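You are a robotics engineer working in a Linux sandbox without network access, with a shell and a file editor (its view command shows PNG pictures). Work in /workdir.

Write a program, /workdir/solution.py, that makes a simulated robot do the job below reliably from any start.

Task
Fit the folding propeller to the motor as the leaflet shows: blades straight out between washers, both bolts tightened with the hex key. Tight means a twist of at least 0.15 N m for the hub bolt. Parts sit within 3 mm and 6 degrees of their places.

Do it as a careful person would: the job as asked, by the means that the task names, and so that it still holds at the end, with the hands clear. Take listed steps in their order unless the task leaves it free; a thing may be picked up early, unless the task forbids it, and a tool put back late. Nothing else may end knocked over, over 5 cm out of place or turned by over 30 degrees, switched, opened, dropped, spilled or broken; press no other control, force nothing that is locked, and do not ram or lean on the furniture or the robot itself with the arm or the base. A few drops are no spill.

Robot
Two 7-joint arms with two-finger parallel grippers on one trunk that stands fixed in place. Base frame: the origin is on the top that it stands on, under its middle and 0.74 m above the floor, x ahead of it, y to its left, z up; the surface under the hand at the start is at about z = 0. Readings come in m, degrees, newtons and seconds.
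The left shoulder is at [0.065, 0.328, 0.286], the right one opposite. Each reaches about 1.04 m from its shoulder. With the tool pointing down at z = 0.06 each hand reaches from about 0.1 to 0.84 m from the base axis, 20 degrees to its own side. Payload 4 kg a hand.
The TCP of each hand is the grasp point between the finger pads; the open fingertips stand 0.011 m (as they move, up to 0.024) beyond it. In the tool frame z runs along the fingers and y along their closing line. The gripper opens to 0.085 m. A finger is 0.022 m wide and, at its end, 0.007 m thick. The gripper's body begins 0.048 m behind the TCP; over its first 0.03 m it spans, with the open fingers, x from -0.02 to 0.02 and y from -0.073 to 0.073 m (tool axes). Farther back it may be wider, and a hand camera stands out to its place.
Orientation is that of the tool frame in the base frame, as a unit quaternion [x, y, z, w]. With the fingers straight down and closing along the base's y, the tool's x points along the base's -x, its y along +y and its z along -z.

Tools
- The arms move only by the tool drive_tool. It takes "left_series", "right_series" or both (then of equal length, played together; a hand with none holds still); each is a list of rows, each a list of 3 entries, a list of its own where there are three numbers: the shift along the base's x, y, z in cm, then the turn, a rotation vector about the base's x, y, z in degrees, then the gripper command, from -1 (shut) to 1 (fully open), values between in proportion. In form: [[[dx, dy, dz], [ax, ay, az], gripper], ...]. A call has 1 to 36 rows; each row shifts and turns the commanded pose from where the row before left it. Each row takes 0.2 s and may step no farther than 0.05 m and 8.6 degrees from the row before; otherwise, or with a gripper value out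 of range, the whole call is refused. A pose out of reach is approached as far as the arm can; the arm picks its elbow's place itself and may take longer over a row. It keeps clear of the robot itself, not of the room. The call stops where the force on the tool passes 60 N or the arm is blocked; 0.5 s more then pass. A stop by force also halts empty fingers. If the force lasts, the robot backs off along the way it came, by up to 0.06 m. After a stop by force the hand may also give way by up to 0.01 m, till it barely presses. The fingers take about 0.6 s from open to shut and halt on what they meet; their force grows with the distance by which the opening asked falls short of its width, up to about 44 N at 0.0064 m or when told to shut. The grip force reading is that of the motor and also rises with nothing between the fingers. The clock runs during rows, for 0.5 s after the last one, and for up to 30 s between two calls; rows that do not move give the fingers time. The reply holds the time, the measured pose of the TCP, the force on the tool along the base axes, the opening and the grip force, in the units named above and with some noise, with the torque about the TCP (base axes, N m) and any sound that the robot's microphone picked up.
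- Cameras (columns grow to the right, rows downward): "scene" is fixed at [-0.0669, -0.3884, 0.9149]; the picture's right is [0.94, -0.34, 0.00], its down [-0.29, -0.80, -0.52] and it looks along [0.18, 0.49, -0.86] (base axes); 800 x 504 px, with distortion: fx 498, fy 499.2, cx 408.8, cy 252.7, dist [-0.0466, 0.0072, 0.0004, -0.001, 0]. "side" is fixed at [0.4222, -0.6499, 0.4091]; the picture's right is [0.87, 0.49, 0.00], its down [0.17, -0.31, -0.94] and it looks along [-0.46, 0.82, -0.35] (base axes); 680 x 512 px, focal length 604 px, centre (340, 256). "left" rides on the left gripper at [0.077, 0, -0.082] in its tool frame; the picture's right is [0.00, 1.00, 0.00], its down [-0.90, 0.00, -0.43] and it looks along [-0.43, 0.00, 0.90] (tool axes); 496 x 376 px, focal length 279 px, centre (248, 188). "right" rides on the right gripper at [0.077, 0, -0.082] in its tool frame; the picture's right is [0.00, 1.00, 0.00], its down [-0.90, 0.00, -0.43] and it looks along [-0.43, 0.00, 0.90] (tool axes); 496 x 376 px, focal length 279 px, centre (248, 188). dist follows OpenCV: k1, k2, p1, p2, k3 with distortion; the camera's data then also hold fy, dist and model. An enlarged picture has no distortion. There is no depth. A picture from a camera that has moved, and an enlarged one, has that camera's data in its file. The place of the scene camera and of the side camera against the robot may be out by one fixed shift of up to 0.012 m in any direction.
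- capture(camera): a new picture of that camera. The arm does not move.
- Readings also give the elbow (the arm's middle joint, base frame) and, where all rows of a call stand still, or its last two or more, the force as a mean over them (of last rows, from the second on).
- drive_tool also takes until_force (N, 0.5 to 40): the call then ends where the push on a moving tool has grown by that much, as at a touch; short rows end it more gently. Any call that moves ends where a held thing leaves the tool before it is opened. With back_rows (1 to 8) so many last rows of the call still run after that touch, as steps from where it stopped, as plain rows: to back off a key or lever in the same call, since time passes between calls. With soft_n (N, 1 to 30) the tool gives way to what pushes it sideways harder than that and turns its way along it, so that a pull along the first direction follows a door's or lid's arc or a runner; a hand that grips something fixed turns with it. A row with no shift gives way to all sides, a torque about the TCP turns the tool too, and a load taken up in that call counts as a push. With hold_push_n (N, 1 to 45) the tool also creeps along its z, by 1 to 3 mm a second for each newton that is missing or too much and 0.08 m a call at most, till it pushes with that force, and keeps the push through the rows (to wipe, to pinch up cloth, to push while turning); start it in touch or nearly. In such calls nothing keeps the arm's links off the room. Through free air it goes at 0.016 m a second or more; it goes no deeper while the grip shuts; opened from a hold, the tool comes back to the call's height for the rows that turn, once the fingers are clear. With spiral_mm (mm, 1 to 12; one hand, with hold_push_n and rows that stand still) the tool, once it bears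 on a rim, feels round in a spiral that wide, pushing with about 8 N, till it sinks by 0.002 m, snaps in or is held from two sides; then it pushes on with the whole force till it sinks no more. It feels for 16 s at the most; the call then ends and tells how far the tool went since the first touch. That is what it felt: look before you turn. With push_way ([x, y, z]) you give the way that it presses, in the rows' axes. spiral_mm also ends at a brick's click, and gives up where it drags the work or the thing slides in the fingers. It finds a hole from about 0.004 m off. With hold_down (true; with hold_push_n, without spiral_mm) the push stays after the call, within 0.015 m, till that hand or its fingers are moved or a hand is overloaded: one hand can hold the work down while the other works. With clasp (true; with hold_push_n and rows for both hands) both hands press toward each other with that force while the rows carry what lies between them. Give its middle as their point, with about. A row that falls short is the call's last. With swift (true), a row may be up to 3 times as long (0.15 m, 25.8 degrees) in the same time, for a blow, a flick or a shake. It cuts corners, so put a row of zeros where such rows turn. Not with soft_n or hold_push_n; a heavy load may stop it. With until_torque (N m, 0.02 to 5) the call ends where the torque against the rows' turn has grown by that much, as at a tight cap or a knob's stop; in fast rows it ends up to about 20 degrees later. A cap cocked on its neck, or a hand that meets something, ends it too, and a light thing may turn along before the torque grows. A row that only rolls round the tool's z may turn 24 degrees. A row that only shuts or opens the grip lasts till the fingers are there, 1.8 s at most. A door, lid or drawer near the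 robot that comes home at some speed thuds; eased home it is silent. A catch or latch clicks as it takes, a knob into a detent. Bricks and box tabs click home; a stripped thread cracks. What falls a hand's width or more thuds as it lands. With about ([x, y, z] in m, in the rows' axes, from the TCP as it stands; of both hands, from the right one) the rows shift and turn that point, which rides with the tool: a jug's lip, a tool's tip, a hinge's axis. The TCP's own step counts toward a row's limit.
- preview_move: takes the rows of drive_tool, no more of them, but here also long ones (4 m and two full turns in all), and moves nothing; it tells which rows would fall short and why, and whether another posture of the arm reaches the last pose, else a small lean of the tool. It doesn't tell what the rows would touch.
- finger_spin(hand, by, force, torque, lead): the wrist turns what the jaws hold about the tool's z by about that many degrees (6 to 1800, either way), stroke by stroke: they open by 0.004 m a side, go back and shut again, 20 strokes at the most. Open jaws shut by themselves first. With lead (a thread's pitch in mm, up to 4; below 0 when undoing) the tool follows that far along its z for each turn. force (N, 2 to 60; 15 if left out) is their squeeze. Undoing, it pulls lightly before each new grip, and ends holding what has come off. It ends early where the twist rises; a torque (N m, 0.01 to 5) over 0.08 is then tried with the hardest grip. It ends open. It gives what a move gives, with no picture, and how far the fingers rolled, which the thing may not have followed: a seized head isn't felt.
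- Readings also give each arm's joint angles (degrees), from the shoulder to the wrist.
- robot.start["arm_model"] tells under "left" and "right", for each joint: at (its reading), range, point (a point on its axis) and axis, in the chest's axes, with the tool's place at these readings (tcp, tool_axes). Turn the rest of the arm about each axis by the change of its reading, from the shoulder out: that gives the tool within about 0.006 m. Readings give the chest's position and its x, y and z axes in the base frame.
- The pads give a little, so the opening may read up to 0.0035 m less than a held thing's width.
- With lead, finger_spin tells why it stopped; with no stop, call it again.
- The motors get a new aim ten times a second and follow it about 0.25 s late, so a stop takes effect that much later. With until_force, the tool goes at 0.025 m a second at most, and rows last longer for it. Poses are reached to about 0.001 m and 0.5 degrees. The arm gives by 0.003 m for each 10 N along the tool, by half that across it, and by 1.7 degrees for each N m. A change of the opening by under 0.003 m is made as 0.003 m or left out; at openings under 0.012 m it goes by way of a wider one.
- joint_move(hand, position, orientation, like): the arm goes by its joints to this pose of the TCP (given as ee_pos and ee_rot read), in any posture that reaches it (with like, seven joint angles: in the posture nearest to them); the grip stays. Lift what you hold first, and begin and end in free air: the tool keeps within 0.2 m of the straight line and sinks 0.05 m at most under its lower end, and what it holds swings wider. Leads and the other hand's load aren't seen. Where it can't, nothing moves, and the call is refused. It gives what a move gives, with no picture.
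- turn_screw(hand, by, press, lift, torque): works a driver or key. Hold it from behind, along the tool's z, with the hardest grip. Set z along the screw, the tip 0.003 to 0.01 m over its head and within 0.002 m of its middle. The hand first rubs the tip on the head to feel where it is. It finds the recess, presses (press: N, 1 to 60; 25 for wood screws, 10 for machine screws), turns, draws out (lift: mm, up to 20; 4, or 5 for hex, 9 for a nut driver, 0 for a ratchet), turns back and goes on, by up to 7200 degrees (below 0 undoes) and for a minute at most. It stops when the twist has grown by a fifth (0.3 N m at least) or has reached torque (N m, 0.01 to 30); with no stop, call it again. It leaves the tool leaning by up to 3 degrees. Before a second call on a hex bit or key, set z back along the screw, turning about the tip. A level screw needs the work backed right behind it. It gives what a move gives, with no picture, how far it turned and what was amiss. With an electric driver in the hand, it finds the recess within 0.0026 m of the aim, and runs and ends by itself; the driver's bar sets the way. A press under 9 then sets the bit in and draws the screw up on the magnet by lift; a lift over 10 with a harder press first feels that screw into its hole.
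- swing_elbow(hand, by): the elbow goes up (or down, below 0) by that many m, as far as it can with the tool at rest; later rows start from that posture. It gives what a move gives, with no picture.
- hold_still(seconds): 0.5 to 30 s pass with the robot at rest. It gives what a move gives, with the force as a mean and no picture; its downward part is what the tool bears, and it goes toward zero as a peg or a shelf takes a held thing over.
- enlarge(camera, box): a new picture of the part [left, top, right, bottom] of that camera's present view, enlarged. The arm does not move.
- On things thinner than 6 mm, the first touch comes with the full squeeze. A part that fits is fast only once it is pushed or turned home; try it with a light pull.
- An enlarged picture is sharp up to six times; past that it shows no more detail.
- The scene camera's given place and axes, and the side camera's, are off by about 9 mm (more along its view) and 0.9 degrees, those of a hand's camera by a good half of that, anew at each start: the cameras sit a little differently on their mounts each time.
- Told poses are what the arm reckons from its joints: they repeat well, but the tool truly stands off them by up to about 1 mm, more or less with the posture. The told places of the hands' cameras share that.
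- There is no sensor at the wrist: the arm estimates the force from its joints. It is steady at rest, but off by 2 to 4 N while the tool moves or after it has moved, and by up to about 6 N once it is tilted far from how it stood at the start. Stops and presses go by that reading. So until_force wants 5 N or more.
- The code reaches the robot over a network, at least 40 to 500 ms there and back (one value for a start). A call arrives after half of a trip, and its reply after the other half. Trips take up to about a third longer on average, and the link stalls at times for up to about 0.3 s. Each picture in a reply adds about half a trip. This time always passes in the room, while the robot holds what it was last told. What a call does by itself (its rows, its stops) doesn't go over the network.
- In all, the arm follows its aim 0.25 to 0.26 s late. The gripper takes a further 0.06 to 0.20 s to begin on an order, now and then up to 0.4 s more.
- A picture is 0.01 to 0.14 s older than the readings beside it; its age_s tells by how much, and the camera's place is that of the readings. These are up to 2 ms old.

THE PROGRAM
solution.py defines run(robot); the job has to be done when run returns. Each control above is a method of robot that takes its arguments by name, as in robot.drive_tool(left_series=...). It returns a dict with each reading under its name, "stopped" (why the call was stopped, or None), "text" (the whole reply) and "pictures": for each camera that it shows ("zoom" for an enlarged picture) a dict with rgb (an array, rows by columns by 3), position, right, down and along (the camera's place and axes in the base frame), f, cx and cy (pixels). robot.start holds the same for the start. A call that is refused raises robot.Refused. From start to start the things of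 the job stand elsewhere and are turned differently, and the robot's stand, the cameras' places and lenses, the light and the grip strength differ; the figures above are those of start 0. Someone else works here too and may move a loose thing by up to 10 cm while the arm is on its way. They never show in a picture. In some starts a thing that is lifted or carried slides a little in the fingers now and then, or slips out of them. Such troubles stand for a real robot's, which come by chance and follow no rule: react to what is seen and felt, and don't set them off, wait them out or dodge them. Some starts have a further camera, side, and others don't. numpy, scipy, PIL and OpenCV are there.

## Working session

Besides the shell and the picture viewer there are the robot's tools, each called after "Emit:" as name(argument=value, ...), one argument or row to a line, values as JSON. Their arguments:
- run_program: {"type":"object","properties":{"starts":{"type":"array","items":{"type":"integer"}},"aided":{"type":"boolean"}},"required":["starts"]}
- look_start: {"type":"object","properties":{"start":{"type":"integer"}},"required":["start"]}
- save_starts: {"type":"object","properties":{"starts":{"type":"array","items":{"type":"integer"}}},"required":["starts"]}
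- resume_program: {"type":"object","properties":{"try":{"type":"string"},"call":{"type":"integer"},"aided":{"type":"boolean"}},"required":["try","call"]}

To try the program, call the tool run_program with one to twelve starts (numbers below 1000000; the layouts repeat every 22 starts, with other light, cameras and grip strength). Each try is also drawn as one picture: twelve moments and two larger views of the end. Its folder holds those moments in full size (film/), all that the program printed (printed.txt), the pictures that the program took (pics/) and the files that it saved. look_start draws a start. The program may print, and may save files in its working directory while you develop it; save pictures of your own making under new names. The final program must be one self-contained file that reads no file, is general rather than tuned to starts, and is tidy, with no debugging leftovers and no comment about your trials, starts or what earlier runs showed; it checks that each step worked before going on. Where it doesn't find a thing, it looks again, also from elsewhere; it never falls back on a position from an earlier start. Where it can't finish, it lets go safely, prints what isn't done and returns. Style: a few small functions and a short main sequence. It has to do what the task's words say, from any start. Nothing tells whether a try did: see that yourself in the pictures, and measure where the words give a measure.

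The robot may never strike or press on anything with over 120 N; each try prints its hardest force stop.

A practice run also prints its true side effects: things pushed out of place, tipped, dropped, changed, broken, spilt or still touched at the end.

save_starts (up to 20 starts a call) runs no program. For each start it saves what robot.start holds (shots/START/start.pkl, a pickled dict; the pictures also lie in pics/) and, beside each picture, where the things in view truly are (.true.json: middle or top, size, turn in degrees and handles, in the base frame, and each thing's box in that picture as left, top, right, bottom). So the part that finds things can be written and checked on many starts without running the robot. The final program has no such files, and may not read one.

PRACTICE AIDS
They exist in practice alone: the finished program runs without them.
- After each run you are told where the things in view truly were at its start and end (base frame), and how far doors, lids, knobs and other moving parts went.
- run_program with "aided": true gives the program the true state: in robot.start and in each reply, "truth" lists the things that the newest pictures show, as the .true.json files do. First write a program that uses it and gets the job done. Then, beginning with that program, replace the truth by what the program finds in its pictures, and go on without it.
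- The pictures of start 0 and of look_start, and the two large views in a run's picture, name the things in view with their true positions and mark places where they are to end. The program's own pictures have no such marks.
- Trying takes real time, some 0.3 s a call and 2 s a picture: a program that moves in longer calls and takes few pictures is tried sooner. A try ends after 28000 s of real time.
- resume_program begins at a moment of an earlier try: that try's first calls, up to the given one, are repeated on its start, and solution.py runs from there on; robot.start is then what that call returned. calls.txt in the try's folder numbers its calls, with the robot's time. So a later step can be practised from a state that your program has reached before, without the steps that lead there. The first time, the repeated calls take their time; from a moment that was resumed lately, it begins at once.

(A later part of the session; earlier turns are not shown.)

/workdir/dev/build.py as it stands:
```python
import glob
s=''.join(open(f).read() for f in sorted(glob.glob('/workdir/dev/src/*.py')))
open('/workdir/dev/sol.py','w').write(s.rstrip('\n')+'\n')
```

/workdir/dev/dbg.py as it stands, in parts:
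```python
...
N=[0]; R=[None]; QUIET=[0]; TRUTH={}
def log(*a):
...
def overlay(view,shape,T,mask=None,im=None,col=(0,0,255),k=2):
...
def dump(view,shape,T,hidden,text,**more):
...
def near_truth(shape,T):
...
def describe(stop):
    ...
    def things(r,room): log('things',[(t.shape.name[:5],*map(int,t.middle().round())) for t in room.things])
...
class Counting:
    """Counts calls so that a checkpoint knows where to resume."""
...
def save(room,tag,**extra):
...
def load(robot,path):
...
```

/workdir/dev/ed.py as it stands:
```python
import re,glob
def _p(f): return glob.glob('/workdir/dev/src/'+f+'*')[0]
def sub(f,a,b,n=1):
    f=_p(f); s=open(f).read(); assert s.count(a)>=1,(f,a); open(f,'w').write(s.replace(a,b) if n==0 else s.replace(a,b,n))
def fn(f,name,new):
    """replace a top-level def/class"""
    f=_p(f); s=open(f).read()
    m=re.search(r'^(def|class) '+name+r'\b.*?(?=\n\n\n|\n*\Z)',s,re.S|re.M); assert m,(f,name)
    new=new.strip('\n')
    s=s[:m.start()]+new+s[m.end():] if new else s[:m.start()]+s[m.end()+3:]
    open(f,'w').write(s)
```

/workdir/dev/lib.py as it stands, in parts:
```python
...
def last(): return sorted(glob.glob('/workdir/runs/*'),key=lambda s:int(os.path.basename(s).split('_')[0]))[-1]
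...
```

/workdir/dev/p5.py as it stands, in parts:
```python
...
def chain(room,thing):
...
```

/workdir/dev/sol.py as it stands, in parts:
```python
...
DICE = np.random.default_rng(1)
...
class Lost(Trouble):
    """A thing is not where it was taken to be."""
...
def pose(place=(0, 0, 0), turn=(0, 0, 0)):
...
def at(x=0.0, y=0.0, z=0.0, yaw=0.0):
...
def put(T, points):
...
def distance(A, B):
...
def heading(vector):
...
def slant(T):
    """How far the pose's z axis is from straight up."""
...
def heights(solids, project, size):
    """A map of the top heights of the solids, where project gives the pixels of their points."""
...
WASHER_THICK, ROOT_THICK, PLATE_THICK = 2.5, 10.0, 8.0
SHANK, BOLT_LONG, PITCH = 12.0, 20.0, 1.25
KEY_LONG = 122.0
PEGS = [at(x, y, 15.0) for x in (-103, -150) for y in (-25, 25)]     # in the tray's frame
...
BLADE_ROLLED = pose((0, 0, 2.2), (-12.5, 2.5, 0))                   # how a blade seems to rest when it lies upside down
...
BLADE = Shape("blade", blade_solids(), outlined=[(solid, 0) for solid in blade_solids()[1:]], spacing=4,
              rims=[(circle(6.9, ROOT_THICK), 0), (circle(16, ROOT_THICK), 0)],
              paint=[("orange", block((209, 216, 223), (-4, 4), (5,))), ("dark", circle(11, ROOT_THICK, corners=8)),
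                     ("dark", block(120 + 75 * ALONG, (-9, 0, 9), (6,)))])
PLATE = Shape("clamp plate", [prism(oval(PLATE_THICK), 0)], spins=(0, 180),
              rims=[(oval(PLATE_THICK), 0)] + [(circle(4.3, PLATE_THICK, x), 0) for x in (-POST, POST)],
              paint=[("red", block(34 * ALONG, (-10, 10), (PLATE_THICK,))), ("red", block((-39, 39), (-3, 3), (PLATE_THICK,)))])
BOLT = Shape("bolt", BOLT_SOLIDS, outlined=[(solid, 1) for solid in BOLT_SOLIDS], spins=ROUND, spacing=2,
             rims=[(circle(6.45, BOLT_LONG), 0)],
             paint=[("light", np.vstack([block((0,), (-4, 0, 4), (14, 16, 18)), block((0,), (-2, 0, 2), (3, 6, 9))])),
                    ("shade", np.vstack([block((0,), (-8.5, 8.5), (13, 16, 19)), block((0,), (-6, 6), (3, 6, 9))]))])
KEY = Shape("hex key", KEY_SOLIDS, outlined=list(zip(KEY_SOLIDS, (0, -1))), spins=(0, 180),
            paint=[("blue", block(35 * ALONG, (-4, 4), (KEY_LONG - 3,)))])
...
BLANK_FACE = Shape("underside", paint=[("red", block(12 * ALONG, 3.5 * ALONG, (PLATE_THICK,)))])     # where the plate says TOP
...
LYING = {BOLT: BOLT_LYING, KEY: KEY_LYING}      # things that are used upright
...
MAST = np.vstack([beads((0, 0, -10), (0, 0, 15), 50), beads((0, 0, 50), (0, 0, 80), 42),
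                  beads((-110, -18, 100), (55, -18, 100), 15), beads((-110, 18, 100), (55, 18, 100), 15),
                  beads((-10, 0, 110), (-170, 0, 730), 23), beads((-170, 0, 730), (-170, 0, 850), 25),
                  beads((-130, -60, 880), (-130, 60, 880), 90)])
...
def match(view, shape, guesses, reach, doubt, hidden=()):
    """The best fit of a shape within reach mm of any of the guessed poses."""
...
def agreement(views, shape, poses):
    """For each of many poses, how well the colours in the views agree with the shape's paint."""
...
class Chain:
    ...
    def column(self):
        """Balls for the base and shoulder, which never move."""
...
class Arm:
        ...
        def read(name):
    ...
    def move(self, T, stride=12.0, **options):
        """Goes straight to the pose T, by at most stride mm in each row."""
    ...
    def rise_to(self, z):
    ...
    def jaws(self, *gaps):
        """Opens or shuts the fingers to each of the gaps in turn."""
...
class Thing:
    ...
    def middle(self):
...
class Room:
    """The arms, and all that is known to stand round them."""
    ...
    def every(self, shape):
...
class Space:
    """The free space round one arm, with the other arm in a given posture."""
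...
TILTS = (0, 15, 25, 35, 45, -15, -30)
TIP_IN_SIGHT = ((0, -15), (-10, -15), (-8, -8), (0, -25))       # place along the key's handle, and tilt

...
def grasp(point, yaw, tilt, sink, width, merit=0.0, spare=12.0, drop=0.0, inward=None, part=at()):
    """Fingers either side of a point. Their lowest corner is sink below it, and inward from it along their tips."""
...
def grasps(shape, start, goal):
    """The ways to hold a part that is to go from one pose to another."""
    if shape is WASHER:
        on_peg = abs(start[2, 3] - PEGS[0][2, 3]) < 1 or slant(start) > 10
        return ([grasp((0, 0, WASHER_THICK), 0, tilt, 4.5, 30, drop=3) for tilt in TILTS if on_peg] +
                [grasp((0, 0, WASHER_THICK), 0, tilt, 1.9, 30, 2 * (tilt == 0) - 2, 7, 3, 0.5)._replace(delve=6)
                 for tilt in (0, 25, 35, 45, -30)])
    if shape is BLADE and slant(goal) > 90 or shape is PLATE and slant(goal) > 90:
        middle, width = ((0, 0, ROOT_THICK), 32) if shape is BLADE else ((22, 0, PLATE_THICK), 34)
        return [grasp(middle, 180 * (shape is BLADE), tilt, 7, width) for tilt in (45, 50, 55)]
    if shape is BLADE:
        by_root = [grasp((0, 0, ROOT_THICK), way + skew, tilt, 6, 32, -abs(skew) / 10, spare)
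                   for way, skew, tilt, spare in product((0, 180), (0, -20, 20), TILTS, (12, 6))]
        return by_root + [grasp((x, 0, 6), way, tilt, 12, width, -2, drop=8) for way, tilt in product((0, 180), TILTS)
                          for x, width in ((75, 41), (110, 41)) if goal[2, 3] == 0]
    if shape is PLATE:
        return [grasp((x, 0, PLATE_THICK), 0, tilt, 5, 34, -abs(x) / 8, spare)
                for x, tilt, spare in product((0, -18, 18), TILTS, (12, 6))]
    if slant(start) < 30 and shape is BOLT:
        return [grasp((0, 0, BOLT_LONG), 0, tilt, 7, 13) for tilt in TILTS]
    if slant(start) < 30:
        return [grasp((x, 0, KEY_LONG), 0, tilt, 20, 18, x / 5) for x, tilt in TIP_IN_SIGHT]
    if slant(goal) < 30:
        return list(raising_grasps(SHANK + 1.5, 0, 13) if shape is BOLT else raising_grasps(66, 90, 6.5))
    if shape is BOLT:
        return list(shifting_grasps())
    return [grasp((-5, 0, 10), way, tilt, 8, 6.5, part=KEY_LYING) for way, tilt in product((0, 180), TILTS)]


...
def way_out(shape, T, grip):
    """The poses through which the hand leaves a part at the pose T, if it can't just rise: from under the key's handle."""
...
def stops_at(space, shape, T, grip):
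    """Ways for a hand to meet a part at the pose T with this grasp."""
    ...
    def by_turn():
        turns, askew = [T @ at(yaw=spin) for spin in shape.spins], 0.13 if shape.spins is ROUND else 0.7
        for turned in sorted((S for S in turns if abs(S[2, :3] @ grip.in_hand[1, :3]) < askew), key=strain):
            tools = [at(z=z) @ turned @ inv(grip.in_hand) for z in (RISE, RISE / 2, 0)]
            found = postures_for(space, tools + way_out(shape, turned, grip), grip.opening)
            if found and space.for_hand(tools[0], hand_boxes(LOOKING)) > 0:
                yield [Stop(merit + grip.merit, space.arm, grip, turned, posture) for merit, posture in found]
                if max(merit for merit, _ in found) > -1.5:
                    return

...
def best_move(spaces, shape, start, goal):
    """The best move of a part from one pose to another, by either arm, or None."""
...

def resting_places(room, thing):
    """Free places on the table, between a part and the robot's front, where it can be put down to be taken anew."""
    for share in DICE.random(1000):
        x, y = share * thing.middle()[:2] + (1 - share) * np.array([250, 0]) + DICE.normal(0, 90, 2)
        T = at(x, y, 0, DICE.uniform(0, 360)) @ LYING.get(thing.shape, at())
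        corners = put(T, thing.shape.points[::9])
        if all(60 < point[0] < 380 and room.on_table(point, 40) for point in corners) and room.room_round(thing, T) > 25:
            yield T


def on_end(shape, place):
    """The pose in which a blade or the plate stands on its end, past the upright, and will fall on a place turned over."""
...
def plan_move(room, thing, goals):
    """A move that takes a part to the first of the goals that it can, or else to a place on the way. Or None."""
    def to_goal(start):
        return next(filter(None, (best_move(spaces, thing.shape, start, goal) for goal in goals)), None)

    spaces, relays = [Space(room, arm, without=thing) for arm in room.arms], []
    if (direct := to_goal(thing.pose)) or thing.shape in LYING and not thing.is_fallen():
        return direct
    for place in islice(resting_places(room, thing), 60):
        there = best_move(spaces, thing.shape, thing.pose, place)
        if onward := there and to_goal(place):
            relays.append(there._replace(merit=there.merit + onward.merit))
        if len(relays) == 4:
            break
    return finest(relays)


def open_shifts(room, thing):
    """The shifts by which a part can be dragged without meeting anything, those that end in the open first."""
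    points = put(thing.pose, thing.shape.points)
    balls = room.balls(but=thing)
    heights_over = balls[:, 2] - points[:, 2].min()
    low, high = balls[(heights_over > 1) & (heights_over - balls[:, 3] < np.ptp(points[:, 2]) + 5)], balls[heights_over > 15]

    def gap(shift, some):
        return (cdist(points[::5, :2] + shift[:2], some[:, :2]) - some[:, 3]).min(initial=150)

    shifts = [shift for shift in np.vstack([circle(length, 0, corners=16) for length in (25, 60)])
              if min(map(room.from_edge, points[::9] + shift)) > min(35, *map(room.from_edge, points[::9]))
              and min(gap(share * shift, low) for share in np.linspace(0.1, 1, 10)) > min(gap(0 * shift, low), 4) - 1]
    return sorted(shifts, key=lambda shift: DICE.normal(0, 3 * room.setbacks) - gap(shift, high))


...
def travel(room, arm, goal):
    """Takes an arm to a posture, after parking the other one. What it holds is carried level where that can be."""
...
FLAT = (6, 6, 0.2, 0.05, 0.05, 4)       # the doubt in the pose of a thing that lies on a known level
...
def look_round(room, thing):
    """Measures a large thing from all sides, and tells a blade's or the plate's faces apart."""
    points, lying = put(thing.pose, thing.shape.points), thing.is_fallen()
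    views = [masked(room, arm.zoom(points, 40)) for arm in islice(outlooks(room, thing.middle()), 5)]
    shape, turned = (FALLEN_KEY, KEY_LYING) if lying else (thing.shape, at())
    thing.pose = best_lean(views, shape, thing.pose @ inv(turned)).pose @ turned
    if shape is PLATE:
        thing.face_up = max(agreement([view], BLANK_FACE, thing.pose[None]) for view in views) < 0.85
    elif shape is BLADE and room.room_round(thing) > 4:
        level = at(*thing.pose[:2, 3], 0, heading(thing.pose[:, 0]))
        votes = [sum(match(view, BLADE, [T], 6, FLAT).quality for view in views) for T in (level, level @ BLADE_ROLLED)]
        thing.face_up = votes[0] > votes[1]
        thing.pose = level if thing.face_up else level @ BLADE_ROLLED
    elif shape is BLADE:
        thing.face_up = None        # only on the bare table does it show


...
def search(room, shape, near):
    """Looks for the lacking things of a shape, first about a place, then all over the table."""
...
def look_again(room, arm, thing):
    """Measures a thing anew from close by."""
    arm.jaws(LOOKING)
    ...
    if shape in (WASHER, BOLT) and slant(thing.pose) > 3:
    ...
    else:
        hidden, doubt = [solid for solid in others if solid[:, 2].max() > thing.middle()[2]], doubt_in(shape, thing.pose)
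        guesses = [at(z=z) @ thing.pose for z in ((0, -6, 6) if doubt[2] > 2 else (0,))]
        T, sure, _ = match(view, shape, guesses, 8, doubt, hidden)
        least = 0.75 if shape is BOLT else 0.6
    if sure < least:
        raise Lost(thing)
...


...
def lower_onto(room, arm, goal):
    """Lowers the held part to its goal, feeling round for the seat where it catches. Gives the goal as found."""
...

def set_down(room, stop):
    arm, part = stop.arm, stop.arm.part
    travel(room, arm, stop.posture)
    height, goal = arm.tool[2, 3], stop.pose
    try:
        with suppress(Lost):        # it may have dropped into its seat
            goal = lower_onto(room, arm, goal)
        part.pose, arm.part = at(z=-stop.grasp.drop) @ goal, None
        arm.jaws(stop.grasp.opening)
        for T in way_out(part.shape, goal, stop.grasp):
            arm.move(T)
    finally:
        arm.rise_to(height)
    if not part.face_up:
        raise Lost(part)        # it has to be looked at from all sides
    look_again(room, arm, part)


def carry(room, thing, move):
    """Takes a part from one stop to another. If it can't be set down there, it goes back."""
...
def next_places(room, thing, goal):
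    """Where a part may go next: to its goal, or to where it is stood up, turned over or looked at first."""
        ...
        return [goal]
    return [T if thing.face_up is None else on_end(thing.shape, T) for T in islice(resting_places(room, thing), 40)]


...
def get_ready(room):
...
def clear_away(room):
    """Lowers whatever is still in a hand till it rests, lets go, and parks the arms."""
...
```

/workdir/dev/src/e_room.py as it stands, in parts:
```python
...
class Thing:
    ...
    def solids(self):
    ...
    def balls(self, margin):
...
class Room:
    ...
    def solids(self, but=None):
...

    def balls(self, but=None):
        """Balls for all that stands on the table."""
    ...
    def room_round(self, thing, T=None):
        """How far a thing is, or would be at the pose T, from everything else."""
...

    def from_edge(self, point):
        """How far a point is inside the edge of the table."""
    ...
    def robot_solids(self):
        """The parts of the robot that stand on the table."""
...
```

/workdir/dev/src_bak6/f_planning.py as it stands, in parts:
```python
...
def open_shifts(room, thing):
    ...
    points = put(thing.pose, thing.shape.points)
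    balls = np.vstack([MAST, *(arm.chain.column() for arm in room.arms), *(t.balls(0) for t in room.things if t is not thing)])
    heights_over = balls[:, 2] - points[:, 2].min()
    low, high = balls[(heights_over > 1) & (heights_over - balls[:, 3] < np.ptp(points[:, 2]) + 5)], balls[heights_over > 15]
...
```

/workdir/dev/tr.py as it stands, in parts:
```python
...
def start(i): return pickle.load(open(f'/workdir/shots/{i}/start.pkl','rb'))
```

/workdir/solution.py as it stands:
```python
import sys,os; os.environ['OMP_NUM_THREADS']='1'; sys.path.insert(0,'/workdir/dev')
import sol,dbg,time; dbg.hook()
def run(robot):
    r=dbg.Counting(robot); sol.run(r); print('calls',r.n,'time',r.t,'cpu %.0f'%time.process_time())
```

```bash
cd /workdir/dev; sed -n 44,66p src/f_planning.py >/dev/null; cat > e_tmp.py <<'E'
from ed import *
import re
s=open('src/f_planning.py').read()
a=s.index('    if shape is BLADE and slant(goal) > 90'); b=s.index('    if slant(start) < 30 and shape is BOLT:')
s=s[:a]+'''    if shape is BLADE:
        roll = np.degrees(np.arcsin(start[2, 1]))
        part = pose(turn=(roll * (abs(roll) < 18), 0, 0))        # level fingers set a slight roll right
        if slant(goal) > 90:
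            return [grasp((0, 0, ROOT_THICK), 180, tilt, 8, 32, part=part) for tilt in STEEP]
        by_root = [grasp((0, 0, ROOT_THICK), way + skew, tilt, 6, 32, -abs(skew) / 10, spare, part=part)
                   for way, skew, tilt, spare in product((0, 180), (0, -20, 20), TILTS, (12, 6))]
        return by_root + [grasp((x, 0, 6), way, tilt, 12, 41, -2, drop=8)
                          for way, tilt, x in product((0, 180), TILTS, (75, 110)) if goal[2, 3] == 0]
    if shape is PLATE and slant(goal) > 90:
        return [grasp((-22, 0, PLATE_THICK), 180, tilt, 6.5, 34) for tilt in STEEP]
    if shape is PLATE:
        return [grasp((x, 0, PLATE_THICK), 0, tilt, 5, 34, -abs(x) / 8, spare)
                for x, tilt, spare in product((0, -18, 18), TILTS, (12, 6))]
'''+s[b:]
s=s.replace('''TIP_IN_SIGHT =''','''STEEP = (45, 50, 55)        # the tilts for a part that is to be turned over
TIP_IN_SIGHT =''')
open('src/f_planning.py','w').write(s)
sub('f','''            for key in''' if 0 else '''def resting_places''','''def resting_places''')
E
python3 e_tmp.py; python3 build.py; cat >> dbg.py <<'E'
_hook=hook
def hook():
    _hook()
    _bl=sol.best_lean; last={}
    def best_lean(views,shape,T): last['v']=views; last['T']=T; last['s']=shape; return _bl(views,shape,T)
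    sol.best_lean=best_lean
    def lr(r,room,t):
        N[0]+=1; pickle.dump((last['v'],last['s'],last['T'],R[0].truth,t.pose,t.face_up),open('dbg/%03d_round.pkl'%N[0],'wb'))
        cv2.imwrite('dbg/%03d_round.jpg'%N[0],np.hstack([overlay(v,t.shape,t.pose,k=1) for v in last['v']]))
        log('   #%d round'%N[0],t.shape.name,len(last['v']),'face',t.face_up,'slant %.0f'%slant(t.pose),near_truth(t.shape,t.pose))
    _lr=sol.look_round
    def look_round(room,t): QUIET[0]+=1; r=_lr(room,t); QUIET[0]-=1; lr(r,room,t)
    sol.look_round=look_round
E
cat > o7.py <<'E'
import sys,pickle,time,glob
import sol,dbg
from sol import *
for f in sorted(glob.glob('../runs/05[16]_*/state_0.pkl')):
    room,_=pickle.load(open(f,'rb'))
    for t in room.every(BLADE)+room.every(PLATE):
        t.face_up=False; T=t.pose
        if t.shape is BLADE: t.pose=T@BLADE_ROLLED
        t0=time.time(); m=plan_move(room,t,next_places(room,t,None))
        print(f[8:18],t.shape.name,m and (dbg.describe(m.first),dbg.describe(m.second),'%.0f'%slant(m.second.pose)),'%.0fs'%(time.time()-t0),flush=True)
        t.pose=T
E
timeout 550 python3 o7.py
```

```text
056_start1 blade ('r m-5.2 t43 yaw-17 at [288. -47.   2.]', 'r m-3.1 t-66 yaw79 at [291. 412. 219.]', '112') 3s
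056_start1 blade None 7s
056_start1 clamp plate ('l m-9.1 t50 yaw23 at [259. 170.  -0.]', 'l m-3.8 t-62 yaw41 at [297.  69.  44.]', '112') 1s
056_start2 blade ('l m-10.7 t43 yaw-156 at [ 37. 662.   2.]', 'l m-4.6 t-66 yaw13 at [301. 708. 219.]', '112') 5s
056_start2 blade None 12s
056_start2 clamp plate None 4s
056_start3 blade None 8s
056_start3 blade None 11s
056_start3 clamp plate ('l m-2.4 t15 yaw-58 at [  58. -118.   -0.]', 'l m-2.1 t15 yaw104 at [323. -74.   0.]', '0') 3s
056_start7 blade ('r m-3.4 t43 yaw2 at [ 207. -682.    2.]', 'r m-4.3 t-66 yaw-102 at [ 255. -245.  219.]', '112') 3s
056_start7 blade ('r m-3.4 t43 yaw31 at [ 270. -446.    2.]', 'r m-2.7 t-66 yaw-93 at [ 277. -299.  219.]', '112') 3s
056_start7 clamp plate ('l m-1.7 t25 yaw72 at [  64. -210.    0.]', 'l m-0.9 t25 yaw43 at [276. -82.   0.]', '0') 3s
056_start9 blade ('r m-6.3 t43 yaw-12 at [ 290. -670.    2.]', 'r m-3.2 t-66 yaw-96 at [ 305. -262.  219.]', '112') 6s
056_start9 blade ('r m-5.3 t43 yaw11 at [ 282. -448.    2.]', 'r m-2.7 t-66 yaw-98 at [ 311. -310.  219.]', '112') 4s
056_start9 clamp plate ('r m-0.9 t25 yaw156 at [322.  -5.   0.]', 'r m-0.9 t25 yaw117 at [ 311. -105.    0.]', '0') 3s
```

```bash
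cd /workdir/dev; cat > o8.py <<'E'
import sys,pickle,time,glob
import sol,dbg
from sol import *
for run in ('056_start1','056_start2','056_start3'):
    room,_=pickle.load(open('../runs/%s/state_0.pkl'%run,'rb'))
    for t in room.every(BLADE)+room.every(PLATE):
        spaces=[Space(room,a,without=t) for a in room.arms]
        places=list(islice(resting_places(room,t),40))
        start=t.pose@BLADE_ROLLED if t.shape is BLADE else t.pose
        g=on_end(t.shape,places[0]) if places else None
        if not places: print(run,t.shape.name,'no places'); continue
        gs=grasps(t.shape,start,g)
        print(run,t.shape.name,t.middle().round(),len(places),'pick',[sum(bool(stops_at(s,t.shape,start,gr)) for gr in gs) for s in spaces],
          'end',[sum(any(stops_at(s,t.shape,on_end(t.shape,p),gr) for gr in gs) for p in places) for s in spaces],
          'flatpick',[sum(any(stops_at(s,t.shape,p,gr) for gr in gs) for p in places) for s in spaces],
          'there',sum(bool(best_move(spaces,t.shape,start,p)) for p in places[:10]),flush=True)
E
timeout 550 python3 o8.py
```

```text
056_start1 blade [198. -21.   6.] 1 pick [1, 1] end [1, 1] flatpick [0, 0] there 0
056_start1 blade no places
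056_start1 clamp plate [259. 170.   4.] 16 pick [2, 1] end [13, 7] flatpick [15, 11] there 10
056_start2 blade [122. 701.   6.] 1 pick [1, 0] end [0, 0] flatpick [0, 0] there 0
056_start2 blade [213. 521.   6.] 2 pick [3, 0] end [0, 0] flatpick [0, 0] there 0
056_start2 clamp plate no places
056_start3 blade no places
056_start3 blade [248.  34.   6.] 1 pick [0, 0] end [1, 1] flatpick [0, 0] there 0
056_start3 clamp plate [  58. -118.    4.] 21 pick [0, 0] end [4, 6] flatpick [12, 16] there 9
```

```bash
cd /workdir/dev; cat > e_tmp.py <<'E'
from ed import *
s=open('src/e_room.py').read()
a=s.index('    def balls(self, but=None):'); b=s.index('    def from_edge(self, point):')
s=s[:a]+'''    def room_round(self, thing, poses):
        """For each pose of a thing, how far it is, seen from above, from all others and from the table's edge."""
        def cells(points):
            return (points[..., :2] / 2 + 600).clip(0, 1199).astype(int)

        table = heights([np.c_[self.table[:, 0], np.ones(len(self.table))]], cells, (1200, 1200))
        bare = table * (heights(self.solids(but=thing) + self.robot_solids(), cells, (1200, 1200)) == 0)
        spread = 2 * cv2.distanceTransform(bare.astype(np.uint8), cv2.DIST_L2, 3)
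        return np.array([spread.T[tuple(cells(put(T, thing.shape.points[::9])).T)].min() for T in poses])

'''+s[b:]
open('src/e_room.py','w').write(s)
sub('g','room.room_round(thing) > 4','room.room_round(thing, [thing.pose]) > 4')
fn('f','resting_places','''def resting_places(room, thing):
    """Free places on the table where a part can be put down to be taken anew, the near and roomy ones first."""
    places = [at(*DICE.uniform((40, -850, 0, 0), (400, 850, 0, 360))) @ LYING.get(thing.shape, at()) for _ in range(6000)]
    places = [T for T in places if 40 < put(T, thing.shape.points[-1])[0] < 400]
    rooms, corners = room.room_round(thing, places), thing.shape.points[::40]
    merits = [min(free, 60) - distance(T, thing.pose) / 15 + DICE.normal(0, 15) for T, free in zip(places, rooms)]
    return [places[i] for i in np.argsort(merits)[::-1] if rooms[i] > 20 and min(map(room.from_edge, put(places[i], corners))) > 45][:60]
''')
sub('f','islice(resting_places(room, thing), 60)','resting_places(room, thing)')
sub('h','islice(resting_places(room, thing), 40)','resting_places(room, thing)')
sub('f','''    balls = room.balls(but=thing)
''','''    balls = np.vstack([MAST, *(arm.chain.column() for arm in room.arms), *(t.balls(0) for t in room.things if t is not thing)])
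''')
E
python3 e_tmp.py; python3 build.py; sed -i 's/places=list(islice(resting_places(room,t),40))/t0=time.time(); places=resting_places(room,t)[:40]; print("%.1fs"%(time.time()-t0),end=" ")/' o8.py; timeout 550 python3 o8.py
```

```text
0.3s 056_start1 blade [198. -21.   6.] 40 pick [1, 1] end [34, 5] flatpick [0, 0] there 0
0.3s 056_start1 blade [ 187. -154.    6.] 40 pick [1, 0] end [23, 27] flatpick [0, 0] there 0
0.3s 056_start1 clamp plate [259. 170.   4.] 40 pick [2, 1] end [23, 12] flatpick [38, 28] there 10
0.2s 056_start2 blade [122. 701.   6.] 40 pick [1, 0] end [37, 0] flatpick [0, 0] there 0
0.2s 056_start2 blade [213. 521.   6.] 40 pick [3, 0] end [28, 1] flatpick [0, 0] there 0
0.3s 056_start2 clamp plate [ 34. 179.   4.] 40 pick [2, 2] end [5, 12] flatpick [16, 17] there 10
0.3s 056_start3 blade [233. 207.   6.] 40 pick [0, 0] end [23, 30] flatpick [0, 0] there 0
0.2s 056_start3 blade [248.  34.   6.] 40 pick [0, 0] end [24, 22] flatpick [0, 0] there 0
0.3s 056_start3 clamp plate [  58. -118.    4.] 40 pick [0, 0] end [8, 8] flatpick [19, 27] there 9
```

```bash
cd /workdir/dev; cat > e_tmp.py <<'E'
from ed import *
sub('f','''        roll = np.degrees(np.arcsin(start[2, 1]))
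        part = pose(turn=(roll * (abs(roll) < 18), 0, 0))        # level fingers set a slight roll right
''','')
sub('f','''tilt, 8, 32, part=part)''','''tilt, 7, 32)''')
sub('f''',''', spare, part=part)
                   for way, skew''',''', spare)
                   for way, skew''')
sub('g','''        level = at(*thing.pose[:2, 3], 0, heading(thing.pose[:, 0]))
        votes = [sum(match(view, BLADE, [T], 6, FLAT).quality for view in views) for T in (level, level @ BLADE_ROLLED)]
        thing.face_up = votes[0] > votes[1]
        thing.pose = level if thing.face_up else level @ BLADE_ROLLED
''','''        thing.pose = at(*thing.pose[:2, 3], 0, heading(thing.pose[:, 0]))
        votes = [sum(match(view, BLADE, [thing.pose @ T], 6, FLAT).quality for view in views) for T in (at(), BLADE_ROLLED)]
        thing.face_up = bool(votes[0] > votes[1])
''')
sub('g','''thing.face_up = max(agreement([view], BLANK_FACE, thing.pose[None]) for view in views) < 0.85''','''thing.face_up = all(agreement([view], BLANK_FACE, thing.pose[None]) < 0.85 for view in views)''')
sub('h','''        guesses = [at(z=z) @ thing.pose for z in ((0, -6, 6) if doubt[2] > 2 else (0,))]
        T, sure, _ = match(view, shape, guesses, 8, doubt, hidden)
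        least = 0.75 if shape is BOLT else 0.6
''','''        rolled = BLADE_ROLLED if shape is BLADE and thing.face_up is False else at()
        guesses = [at(z=z) @ thing.pose @ rolled for z in ((0, -6, 6) if doubt[2] > 2 else (0,))]
        fit = match(view, shape, guesses, 8, doubt, hidden)
        sure, T, least = fit.quality, fit.pose @ inv(rolled), 0.75 if shape is BOLT else 0.6
''')
E
python3 e_tmp.py; python3 build.py; sed -i '/BLADE_ROLLED/d' o7.py; sed -i 's/05\[16\]_/056_/' o7.py; timeout 550 python3 o7.py
cat > flip.py <<'E'
import sys,os; os.environ['OMP_NUM_THREADS']='1'; sys.path.insert(0,'/workdir/dev')
import sol,dbg,time; dbg.hook()
from sol import *
def run(robot):
    r=dbg.Counting(robot); room=Room(r); get_ready(room)
    for shape,k in ((BLADE,0),(PLATE,0),(BLADE,0)):
        room.every(shape)[k].face_up=False; t=room.every(shape)[k]; flips=0
        for i in range(6):
            if t.face_up: break
            dbg.log('STEP',i,'flip',shape.name,0,'t 0'); dbg.save(room,'%s%d'%(shape.name[0],i))
            try:
                m=plan_move(room,t,next_places(room,t,None))
                if not m: dbg.log('!! no move'); break
                carry(room,t,m)
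            except Lost as lost:
                room.things.remove(t); search(room,shape,t.middle()); t=room.things[-1]
            except Trouble as e: print(e)
    clear_away(room)
E
cp flip.py ../solution.py
```

```text
056_start1 blade ('l m-7.6 t45 yaw-17 at [288. -47.  -0.]', 'l m-7.7 t-67 yaw79 at [288.  60. 219.]', '112') 0s
056_start1 blade ('l m-13.9 t45 yaw168 at [  95. -135.    0.]', 'l m-3.5 t-67 yaw-10 at [ 226. -203.  219.]', '112') 0s
056_start1 clamp plate ('l m-9.1 t50 yaw23 at [259. 170.  -0.]', 'l m-6.5 t-62 yaw-96 at [280. 142.  44.]', '112') 1s
056_start2 blade ('l m-0.7 t25 yaw24 at [ 37. 662.  -0.]', 'l m-0.7 t25 yaw-49 at [241. 746.   0.]', '0') 1s
056_start2 blade ('l m-3.8 t45 yaw146 at [135. 573.  -0.]', 'l m-3.1 t-67 yaw-31 at [309. 508. 219.]', '112') 0s
056_start2 clamp plate ('r m-5.6 t50 yaw-33 at [ 34. 179.  -0.]', 'r m-3.1 t-62 yaw-166 at [ 154. -245.   44.]', '112') 1s
056_start3 blade ('r m-0.9 t25 yaw48 at [170. 137.  -0.]', 'r m-0.7 t25 yaw94 at [349. 101.   0.]', '0') 2s
056_start3 blade ('r m-0.7 t25 yaw-13 at [156.  55.  -0.]', 'r m-0.9 t25 yaw77 at [305. -53.   0.]', '0') 1s
056_start3 clamp plate ('l m-2.4 t15 yaw-58 at [  58. -118.   -0.]', 'l m-2.4 t15 yaw-13 at [371. 169.   0.]', '0') 3s
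056_start7 blade ('r m-3.7 t45 yaw3 at [ 207. -682.   -0.]', 'r m-2.7 t-67 yaw-169 at [ 139. -668.  219.]', '112') 0s
056_start7 blade ('r m-3.7 t45 yaw32 at [ 270. -446.   -0.]', 'r m-4.8 t-67 yaw-89 at [ 285. -446.  219.]', '112') 0s
056_start7 clamp plate ('l m-1.7 t25 yaw72 at [  64. -210.    0.]', 'l m-0.9 t25 yaw89 at [ 273. -220.    0.]', '0') 2s
056_start9 blade ('r m-0.9 t25 yaw-12 at [ 290. -670.   -0.]', 'r m-0.7 t25 yaw-128 at [ 136. -742.    0.]', '0') 1s
056_start9 blade ('r m-7.9 t45 yaw11 at [ 282. -448.   -0.]', 'r m-4.5 t-67 yaw167 at [ 145. -481.  219.]', '112') 0s
056_start9 clamp plate ('r m-0.9 t25 yaw156 at [322.  -5.   0.]', 'r m-0.9 t25 yaw102 at [327. -93.   0.]', '0') 2s
```

Emit:
run_program(
  starts=[0,9,4],
  aided=true,
)

```text
start 0: the program ran to its end; ended at 728 s after 287 calls; force stops 0; side effects: none; picture: runs/057_start0/film.png
truly, at the start (base frame, m): propeller blade middle [0.197, 0.548, 0.007], turned 4.0 degrees; nylon washer middle [0.055, -0.075, 0.016], turned -90.0 degrees; nylon washer middle [0.102, -0.075, 0.016], turned -90.0 degrees; propeller blade middle [0.192, 0.681, 0.007], turned 6.0 degrees; nylon washer middle [0.055, -0.125, 0.016], turned -90.0 degrees; nylon washer middle [0.102, -0.125, 0.016], turned -90.0 degrees; clamp plate middle [0.099, -0.218, 0.004], turned -146.0 degrees; hub bolt middle [0.145, -0.075, 0.015], turned -90.0 degrees; hub bolt middle [0.171, -0.114, 0.012], turned -83.0 degrees; t-handle hex key middle [0.205, -0.1, 0.066], turned -90.0 degrees; leaflet middle [0.467, 0.18, 0.133], turned -84.0 degrees; tape measure middle [0.52, -0.27, 0.033], turned -107.0 degrees
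truly, at the end (base frame, m): propeller blade middle [0.224, 0.589, 0.007], turned -52.0 degrees; nylon washer middle [0.055, -0.075, 0.016], turned -90.0 degrees; nylon washer middle [0.102, -0.075, 0.016], turned -90.0 degrees; propeller blade middle [0.35, 0.757, 0.007], turned 14.0 degrees; nylon washer middle [0.055, -0.125, 0.016], turned -90.0 degrees; nylon washer middle [0.102, -0.125, 0.016], turned -90.0 degrees; clamp plate middle [0.197, -0.231, 0.004], turned -152.0 degrees; hub bolt middle [0.145, -0.075, 0.015], turned -90.0 degrees; hub bolt middle [0.171, -0.114, 0.012], turned -83.0 degrees

start 9: the program ran to its end; ended at 525 s after 215 calls; force stops 0; side effects: none; picture: runs/057_start9/film.png
truly, at the start (base frame, m): propeller blade middle [0.175, -0.471, 0.007], turned -169.0 degrees; nylon washer middle [0.295, 0.125, 0.016], turned 90.0 degrees; nylon washer middle [0.248, 0.125, 0.016], turned 90.0 degrees; propeller blade middle [0.183, -0.648, 0.007], turned 168.0 degrees; nylon washer middle [0.295, 0.175, 0.016], turned 90.0 degrees; nylon washer middle [0.248, 0.175, 0.016], turned 90.0 degrees; clamp plate middle [0.324, -0.004, 0.004], turned -25.0 degrees; hub bolt middle [0.205, 0.125, 0.015], turned 90.0 degrees; hub bolt middle [0.205, 0.175, 0.015], turned 90.0 degrees; t-handle hex key middle [0.145, 0.15, 0.066], turned 90.0 degrees
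truly, at the end (base frame, m): propeller blade middle [0.349, -0.343, 0.007], turned -87.0 degrees; nylon washer middle [0.295, 0.125, 0.016], turned 90.0 degrees; nylon washer middle [0.248, 0.125, 0.016], turned 90.0 degrees; propeller blade middle [0.199, -0.646, 0.007], turned -130.0 degrees; nylon washer middle [0.295, 0.175, 0.016], turned 90.0 degrees; nylon washer middle [0.248, 0.175, 0.016], turned 90.0 degrees; clamp plate middle [0.313, 0.327, 0.004], turned 107.0 degrees; hub bolt middle [0.205, 0.125, 0.015], turned 90.0 degrees; hub bolt middle [0.205, 0.175, 0.015], turned 90.0 degrees

start 4: the program ran to its end; ended at 344 s after 148 calls; force stops 0; side effects: none; picture: runs/057_start4/film.png
truly, at the start (base frame, m): propeller blade middle [0.238, 0.077, 0.007], turned 0.0 degrees; nylon washer middle [0.055, -0.575, 0.016], turned -90.0 degrees; nylon washer middle [0.103, -0.575, 0.016], turned -88.0 degrees; propeller blade middle [0.177, 0.234, 0.007], turned 1.0 degrees; nylon washer middle [0.055, -0.625, 0.016], turned -90.0 degrees; nylon washer middle [0.102, -0.625, 0.016], turned -90.0 degrees; clamp plate middle [0.065, -0.225, 0.004], turned 126.0 degrees; hub bolt middle [0.145, -0.575, 0.015], turned -90.0 degrees; hub bolt middle [0.145, -0.625, 0.015], turned -90.0 degrees; t-handle hex key middle [0.205, -0.6, 0.066], turned -90.0 degrees; leaflet middle [0.364, -0.221, 0.133], turned -78.0 degrees
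truly, at the end (base frame, m): propeller blade middle [0.22, 0.072, 0.007], turned -22.0 degrees; nylon washer middle [0.055, -0.575, 0.016], turned -90.0 degrees; nylon washer middle [0.103, -0.575, 0.016], turned -88.0 degrees; propeller blade middle [0.209, 0.187, 0.007], turned 1.0 degrees; nylon washer middle [0.055, -0.625, 0.016], turned -90.0 degrees; nylon washer middle [0.102, -0.625, 0.016], turned -90.0 degrees; clamp plate middle [0.399, 0.225, 0.004], turned -85.0 degrees; hub bolt middle [0.145, -0.575, 0.015], turned -90.0 degrees; hub bolt middle [0.145, -0.625, 0.015], turned -90.0 degrees; t-handle hex key middle [0.205, -0.6, 0.066], turned -90.0 degrees
```

```bash
cd /workdir; for d in runs/057_*; do echo $d; awk '/STEP 0/,0' $d/trace.txt | grep -v -e search -e feel -e 'gap' -e found| cut -c1-140; done
```

```text
runs/057_start0
[44] STEP 0 flip blade 0 t 0
[44]  pick blade l m-7.1 t45 yaw-174 at [ 84. 668.  -0.] w 32 44.0
[54]    #19 look_again blade q0.65 n226 [-1.3 -0.5  0.   0.  -0.   0.6] TRUE-seen [ 0.6 -0.5  3.4] yaw -0.8 tilt 0.0
[59]  set l m-2.5 t-67 yaw-9 at [287. 760. 219.]
[72] TEXT heard: thud
[73] !! in set_down : a blade is lost
[79]    #20 fallen blade 2 [225. 740.   0.] slant 0.0
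[89]    #21 round blade 5 face False slant 0 TRUE-seen [-2.1 -0.3 -5.3] yaw 0.1 tilt 168.0
[89] STEP 1 flip blade 0 t 0
[89]  pick blade l m-10.0 t55 yaw-151 at [225. 740.   0.] w 32 44.0
[95]    #22 look_again blade q0.83 n228 [-1.9  0.3 -0.   0.   0.  -0.3] TRUE-seen [-0.2 -1.  -2.6] yaw 0.6 tilt 168.0
[100]  set l m-8.0 t-57 yaw41 at [315. 756. 219.]
[117] TEXT heard: thud
[118] !! in set_down : a blade is lost
[127]    #23 fallen blade 2 [254. 656.   0.] slant 0.0
[138]    #24 round blade 5 face False slant 0 TRUE-seen [-2.1  0.9 -5.3] yaw -0.3 tilt 168.0
[138] STEP 2 flip blade 0 t 0
[138]  pick blade l m-0.9 t25 yaw35 at [256. 656.   0.] w 32 44
[141]    #25 look_again blade q0.86 n218 [-0.7  0.9  0.   0.   0.  -0.5] TRUE-seen [-1.6 -0.  -2.6] yaw 0.5 tilt 168.0
[146]  set l m-0.9 t25 yaw-16 at [162. 730.   0.]
[151] !! in set_down : a blade is lost
[156]    #26 fallen blade 2 [161. 729.   0.] slant 0.0
[166]    #27 round blade 5 face False slant 0 TRUE-seen [-0.4 -0.3 -5.3] yaw 0.1 tilt 168.0
[166] STEP 3 flip blade 0 t 0
[166]  pick blade l m-3.5 t45 yaw165 at [161. 730.   0.] w 32 44.0
[172]    #28 look_again blade q0.84 n225 [-1.1 -0.4 -0.   0.   0.  -0. ] TRUE-seen [ 0.4 -0.6 -2.6] yaw 0.4 tilt 168.0
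[177]  set l m-3.5 t-67 yaw14 at [314. 731. 219.]
[190] TEXT heard: thud
[191] !! in set_down : a blade is lost
[198]    #29 fallen blade 2 [245. 729.  -0.] slant 0.0
[211]    #30 round blade 5 face True slant 0 TRUE-seen [-1.8  0.1  0.7] yaw -0.7 tilt 0.0
[211] STEP 0 flip clamp plate 0 t 0
[211]  pick clamp plate l m-0.9 t25 yaw34 at [  99. -218.   -0.] w 34 46
[218]    #31 look_again clamp plate q0.98 n232 [-1.5 -1.2 -0.1 -0.   0.  -0.2] TRUE-seen [1.2 1.  0.1] yaw 0.5 tilt 0.0
[222]  set l m-0.9 t25 yaw27 at [ 197. -232.    0.]
[227] !! in set_down : a clamp plate is lost
[232]    #32 fallen clamp plate 2 [ 197. -232.   -0.] slant 0.0
[243]    #33 round clamp plate 5 face True slant 0 TRUE-seen [ 0.4  0.7 -0. ] yaw 0.3 tilt 0.0
[243] STEP 0 flip blade 0 t 0
[243]  pick blade l m-8.2 t45 yaw-176 at [ 88. 540.  -0.] w 32 44.0
[251]    #34 look_again blade q0.70 n226 [-1.9 -0.6 -0.   0.   0.   1.3] TRUE-seen [ 1.6 -2.7  3.4] yaw -1.2 tilt 0.0
[256]  set l m-6.5 t-67 yaw-62 at [193. 622. 219.]
[268] TEXT heard: thud
[269] !! in set_down : a blade is lost
[275]    #35 fallen blade 2 [159. 676.   0.] slant 0.0
[285]    #36 round blade 5 face True slant 0 TRUE-seen [-1.5 -1.   0.7] yaw 0.4 tilt 0.0
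runs/057_start4
[41] STEP 0 flip blade 0 t 0
[41]  pick blade r m-5.9 t45 yaw-18 at [ 68. 231.   0.] w 32 44
[49]    #10 look_again blade q0.72 n204 [-1.4 -1.6 -0.   0.   0.   0.1] TRUE-seen [0.7 0.  3.4] yaw -0.5 tilt 0.0
[54]  set r m-5.3 t45 yaw-19 at [100. 184.   0.]
[59] !! in set_down : a blade is lost
[64]    #11 fallen blade 2 [ 99. 184.  -0.] slant 0.0
[74]    #12 round blade 5 face True slant 0 TRUE-seen [0.3 0.8 0.7] yaw -0.0 tilt 0.0
[74] STEP 0 flip clamp plate 0 t 0
[74]  pick clamp plate l m-2.2 t25 yaw125 at [  66. -226.   -0.] w 34 46
[86]    #13 look_again clamp plate q0.85 n233 [-1.3  1.6 -0.1 -0.  -0.   0.5] TRUE-seen [ 0.1 -0.7  0.1] yaw 0.0 tilt 0.0
[90]  set l m-0.9 t25 yaw-85 at [399. 225.   0.]
[97] !! in set_down : a clamp plate is lost
[102]    #14 fallen clamp plate 2 [400. 225.  -0.] slant 0.0
[115]    #15 round clamp plate 5 face True slant 0 TRUE-seen [-0.3  0.1  0.1] yaw 0.1 tilt 0.0
[115] STEP 0 flip blade 0 t 0
[115]  pick blade l m-2.0 t25 yaw0 at [129.  74.  -0.] w 32 44
[119]    #16 look_again blade q0.66 n220 [-0.8  0.4  0.   0.  -0.   0.9] TRUE-seen [ 0.2 -0.2  3.4] yaw -0.7 tilt 0.0
[124]  set l m-2.1 t25 yaw-22 at [117. 113.   0.]
[129] !! in set_down : a blade is lost
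[134]    #17 fallen blade 2 [118. 112.  -0.] slant 0.0
[144]    #18 round blade 5 face True slant 0 TRUE-seen [ 0.1 -0.   0.7] yaw -0.4 tilt 0.0
runs/057_start9
[41] STEP 0 flip blade 0 t 0
[41]  pick blade r m-1.9 t25 yaw168 at [ 290. -670.   -0.] w 32 44
[48]    #11 look_again blade q0.74 n223 [ 1.7  1.2  0.  -0.   0.   0.5] TRUE-seen [-1.6 -0.8  3.4] yaw -0.1 tilt 0.0
[53]  set r m-0.7 t25 yaw-130 at [ 270. -562.    0.]
[58] !! in set_down : a blade is lost
[66]    #12 fallen blade 2 [ 270. -562.   -1.] slant 5.3
[76]    #13 round blade 5 face True slant 0 TRUE-seen [-0.8 -0.2  0.7] yaw 0.3 tilt 0.0
[76] STEP 0 flip clamp plate 0 t 0
[76]  pick clamp plate r m-0.9 t25 yaw156 at [322.  -4.   0.] w 34 46
[82]    #14 look_again clamp plate q0.76 n233 [ 1.7  0.7 -0.2 -0.  -0.  -0.7] TRUE-seen [ 0.3 -0.4  0.2] yaw -0.3 tilt 0.0
[86]  set r m-0.9 t25 yaw-73 at [312. 327.   0.]
[94] !! in set_down : a clamp plate is lost
[99]    #15 fallen clamp plate 2 [311. 327.  -4.] slant 11.2
[119]    #16 round clamp plate 5 face True slant 0 TRUE-seen [ 0.5 -0.2 -0. ] yaw -0.4 tilt 0.0
[119] STEP 0 flip blade 0 t 0
[119]  pick blade r m-8.0 t45 yaw11 at [ 283. -448.   -0.] w 32 44.0
[128]    #17 look_again blade q0.64 n223 [-0.4  0.9  0.  -0.   0.   0.6] TRUE-seen [-0.1 -0.8  3.4] yaw -0.4 tilt 0.0
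[133]  set r m-3.9 t-67 yaw-143 at [ 122. -572.  219.]
[145] TEXT heard: thud
[146] !! in set_down : a blade is lost
[152]    #18 fallen blade 2 [ 176. -521.    0.] slant 0.0
[162]    #19 round blade 5 face False slant 0 TRUE-seen [-0.  -0.  -5.3] yaw -0.5 tilt 168.0
[162] STEP 1 flip blade 0 t 0
[162]  pick blade l m-3.6 t45 yaw59 at [ 175. -522.    0.] w 32 44.0
[174]    #20 look_again blade q0.78 n225 [ 0.6  0.5 -0.   0.  -0.  -0.4] TRUE-seen [-0.6 -0.3 -2.6] yaw 0.1 tilt 168.0
[179]  set l m-2.7 t-67 yaw-90 at [ 327. -311.  219.]
[193] TEXT heard: thud
[194] !! in set_down : a blade is lost
[200]    #21 fallen blade 2 [ 342. -233.   -0.] slant 0.0
[210]    #22 round blade 5 face True slant 0 TRUE-seen [ 0.4 -0.3  0.7] yaw -0.2 tilt 0.0
```

```bash
cd /workdir/dev; cat > e_tmp.py <<'E'
from ed import *
fn('f','way_out','''def way_on(shape, T, grip):
    """Where the hand can't just let go of a part at the pose T and rise: its poses before it opens, and after."""
    tool = T @ inv(grip.in_hand)
    if shape is BLADE and slant(T) > 90:        # the blade swings down about its tip, turning between the fingers
        swung = [T @ at(BLADE_LONG) @ pose(turn=(0, angle, 0)) @ at(-BLADE_LONG) for angle in (11, 22, 33, 44)]
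        return [at(*(S - T)[:3, 3]) @ tool for S in swung], []
    if shape is KEY and slant(T) < 30 and grip.width < 10:      # the fingers are under its handle
        return [], [tool @ at(z=-back) for back in (35, 70)]
    return [], []
''')
sub('f','tools + way_out(shape, turned, grip)','sum(way_on(shape, turned, grip), tools)')
sub('b','KEY_LONG = 122.0','BLADE_LONG, KEY_LONG = 234.5, 122.0')
fn('h','set_down','''def set_down(room, stop):
    arm, part = stop.arm, stop.arm.part
    travel(room, arm, stop.posture)
    height, goal = arm.tool[2, 3], stop.pose
    try:
        with suppress(Lost):        # it may have dropped into its seat
            goal = lower_onto(room, arm, goal)
            for T in way_on(part.shape, goal, stop.grasp)[0]:
                arm.move(T)
        part.pose, arm.part = at(z=-stop.grasp.drop) @ goal, None
        arm.jaws(stop.grasp.opening)
        for T in way_on(part.shape, goal, stop.grasp)[1]:
            arm.move(T)
    finally:
        arm.rise_to(height)
    if not part.face_up:
        raise Lost(part)        # it has to be looked at from all sides
    look_again(room, arm, part)
''')
E
python3 e_tmp.py; python3 build.py
cat > flip.py <<'E'
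import sys,os; os.environ['OMP_NUM_THREADS']='1'; sys.path.insert(0,'/workdir/dev')
import sol,dbg,time; dbg.hook()
from sol import *
def run(robot):
    r=dbg.Counting(robot); room=Room(r); get_ready(room)
    for shape,k in ((BLADE,0),(PLATE,0)):
        t=room.every(shape)[k]; flips=0
        for i in range(8):
            if flips>=4: break
            t.face_up=False
            dbg.log('STEP',i,'flip',shape.name,0,'t 0'); dbg.save(room,'%s%d'%(shape.name[0],i))
            try:
                m=plan_move(room,t,next_places(room,t,None))
                if not m: dbg.log('!! no move'); break
                flips+=slant(m.second.pose)>90
                carry(room,t,m)
            except Lost as lost:
                room.things.remove(t); search(room,shape,t.middle()); t=room.things[-1]
            except Trouble as e: print(e)
    clear_away(room)
E
cp flip.py ../solution.py
```

```text
(no output)
```

Emit:
run_program(
  starts=[0,9,12],
  aided=true,
)

```text
start 0: the program ran to its end; ended at 1270 s after 525 calls; force stops 0; side effects: none; picture: runs/058_start0/film.png
truly, at the start (base frame, m): propeller blade middle [0.197, 0.548, 0.007], turned 4.0 degrees; nylon washer middle [0.055, -0.075, 0.016], turned -90.0 degrees; nylon washer middle [0.102, -0.075, 0.016], turned -90.0 degrees; propeller blade middle [0.192, 0.681, 0.007], turned 6.0 degrees; nylon washer middle [0.055, -0.125, 0.016], turned -90.0 degrees; nylon washer middle [0.102, -0.125, 0.016], turned -90.0 degrees; clamp plate middle [0.099, -0.218, 0.004], turned -146.0 degrees; hub bolt middle [0.145, -0.075, 0.015], turned -90.0 degrees; hub bolt middle [0.171, -0.114, 0.012], turned -83.0 degrees; t-handle hex key middle [0.205, -0.1, 0.066], turned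 -90.0 degrees; leaflet middle [0.467, 0.18, 0.133], turned -84.0 degrees; tape measure middle [0.52, -0.27, 0.033], turned -107.0 degrees
truly, at the end (base frame, m): propeller blade middle [0.197, 0.548, 0.007], turned 4.0 degrees; nylon washer middle [0.055, -0.075, 0.016], turned -90.0 degrees; nylon washer middle [0.102, -0.075, 0.016], turned -90.0 degrees; propeller blade middle [0.225, 0.758, 0.007], turned 6.0 degrees; nylon washer middle [0.055, -0.125, 0.016], turned -90.0 degrees; nylon washer middle [0.102, -0.125, 0.016], turned -90.0 degrees; clamp plate middle [0.293, -0.239, 0.004], turned -133.0 degrees; hub bolt middle [0.145, -0.075, 0.015], turned -90.0 degrees; hub bolt middle [0.171, -0.114, 0.012], turned -83.0 degrees

start 9: the program ran to its end; ended at 640 s after 290 calls; force stops 0; side effects: none; picture: runs/058_start9/film.png
truly, at the start (base frame, m): propeller blade middle [0.175, -0.471, 0.007], turned -169.0 degrees; nylon washer middle [0.295, 0.125, 0.016], turned 90.0 degrees; nylon washer middle [0.248, 0.125, 0.016], turned 90.0 degrees; propeller blade middle [0.183, -0.648, 0.007], turned 168.0 degrees; nylon washer middle [0.295, 0.175, 0.016], turned 90.0 degrees; nylon washer middle [0.248, 0.175, 0.016], turned 90.0 degrees; clamp plate middle [0.324, -0.004, 0.004], turned -25.0 degrees; hub bolt middle [0.205, 0.125, 0.015], turned 90.0 degrees; hub bolt middle [0.205, 0.175, 0.015], turned 90.0 degrees; t-handle hex key middle [0.145, 0.15, 0.066], turned 90.0 degrees
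truly, at the end (base frame, m): propeller blade middle [0.175, -0.471, 0.007], turned -169.0 degrees; nylon washer middle [0.295, 0.125, 0.016], turned 90.0 degrees; nylon washer middle [0.248, 0.125, 0.016], turned 90.0 degrees; propeller blade middle [0.211, -0.612, 0.001], turned -129.0 degrees; nylon washer middle [0.295, 0.175, 0.016], turned 90.0 degrees; nylon washer middle [0.248, 0.175, 0.016], turned 90.0 degrees; clamp plate middle [0.324, -0.004, 0.004], turned -25.0 degrees; hub bolt middle [0.205, 0.125, 0.015], turned 90.0 degrees; hub bolt middle [0.205, 0.175, 0.015], turned 90.0 degrees
the fingers met something above the clamp plate
the fingers met something above the clamp plate
the fingers met something above the clamp plate
the fingers met something above the clamp plate

start 12: the program ran to its end; ended at 903 s after 391 calls; force stops 0; side effects: none; picture: runs/058_start12/film.png
truly, at the start (base frame, m): propeller blade middle [0.136, -0.569, 0.007], turned -176.0 degrees; nylon washer middle [0.245, 0.075, 0.016], turned 90.0 degrees; nylon washer middle [0.198, 0.075, 0.016], turned 90.0 degrees; propeller blade middle [0.004, -0.683, 0.007], turned -171.0 degrees; nylon washer middle [0.245, 0.125, 0.016], turned 90.0 degrees; nylon washer middle [0.198, 0.125, 0.016], turned 90.0 degrees; clamp plate middle [0.251, -0.201, 0.004], turned 96.0 degrees; hub bolt middle [0.155, 0.075, 0.015], turned 90.0 degrees; hub bolt middle [0.142, 0.123, 0.012], turned 73.0 degrees
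truly, at the end (base frame, m): propeller blade middle [0.136, -0.569, 0.007], turned -176.0 degrees; nylon washer middle [0.245, 0.075, 0.016], turned 90.0 degrees; nylon washer middle [0.198, 0.075, 0.016], turned 90.0 degrees; propeller blade middle [0.177, -0.694, 0.007], turned 21.0 degrees; nylon washer middle [0.245, 0.125, 0.016], turned 90.0 degrees; nylon washer middle [0.198, 0.125, 0.016], turned 90.0 degrees; clamp plate middle [0.199, -0.495, 0.004], turned 3.0 degrees; hub bolt middle [0.155, 0.075, 0.015], turned 90.0 degrees; hub bolt middle [0.142, 0.123, 0.012], turned 73.0 degrees
```

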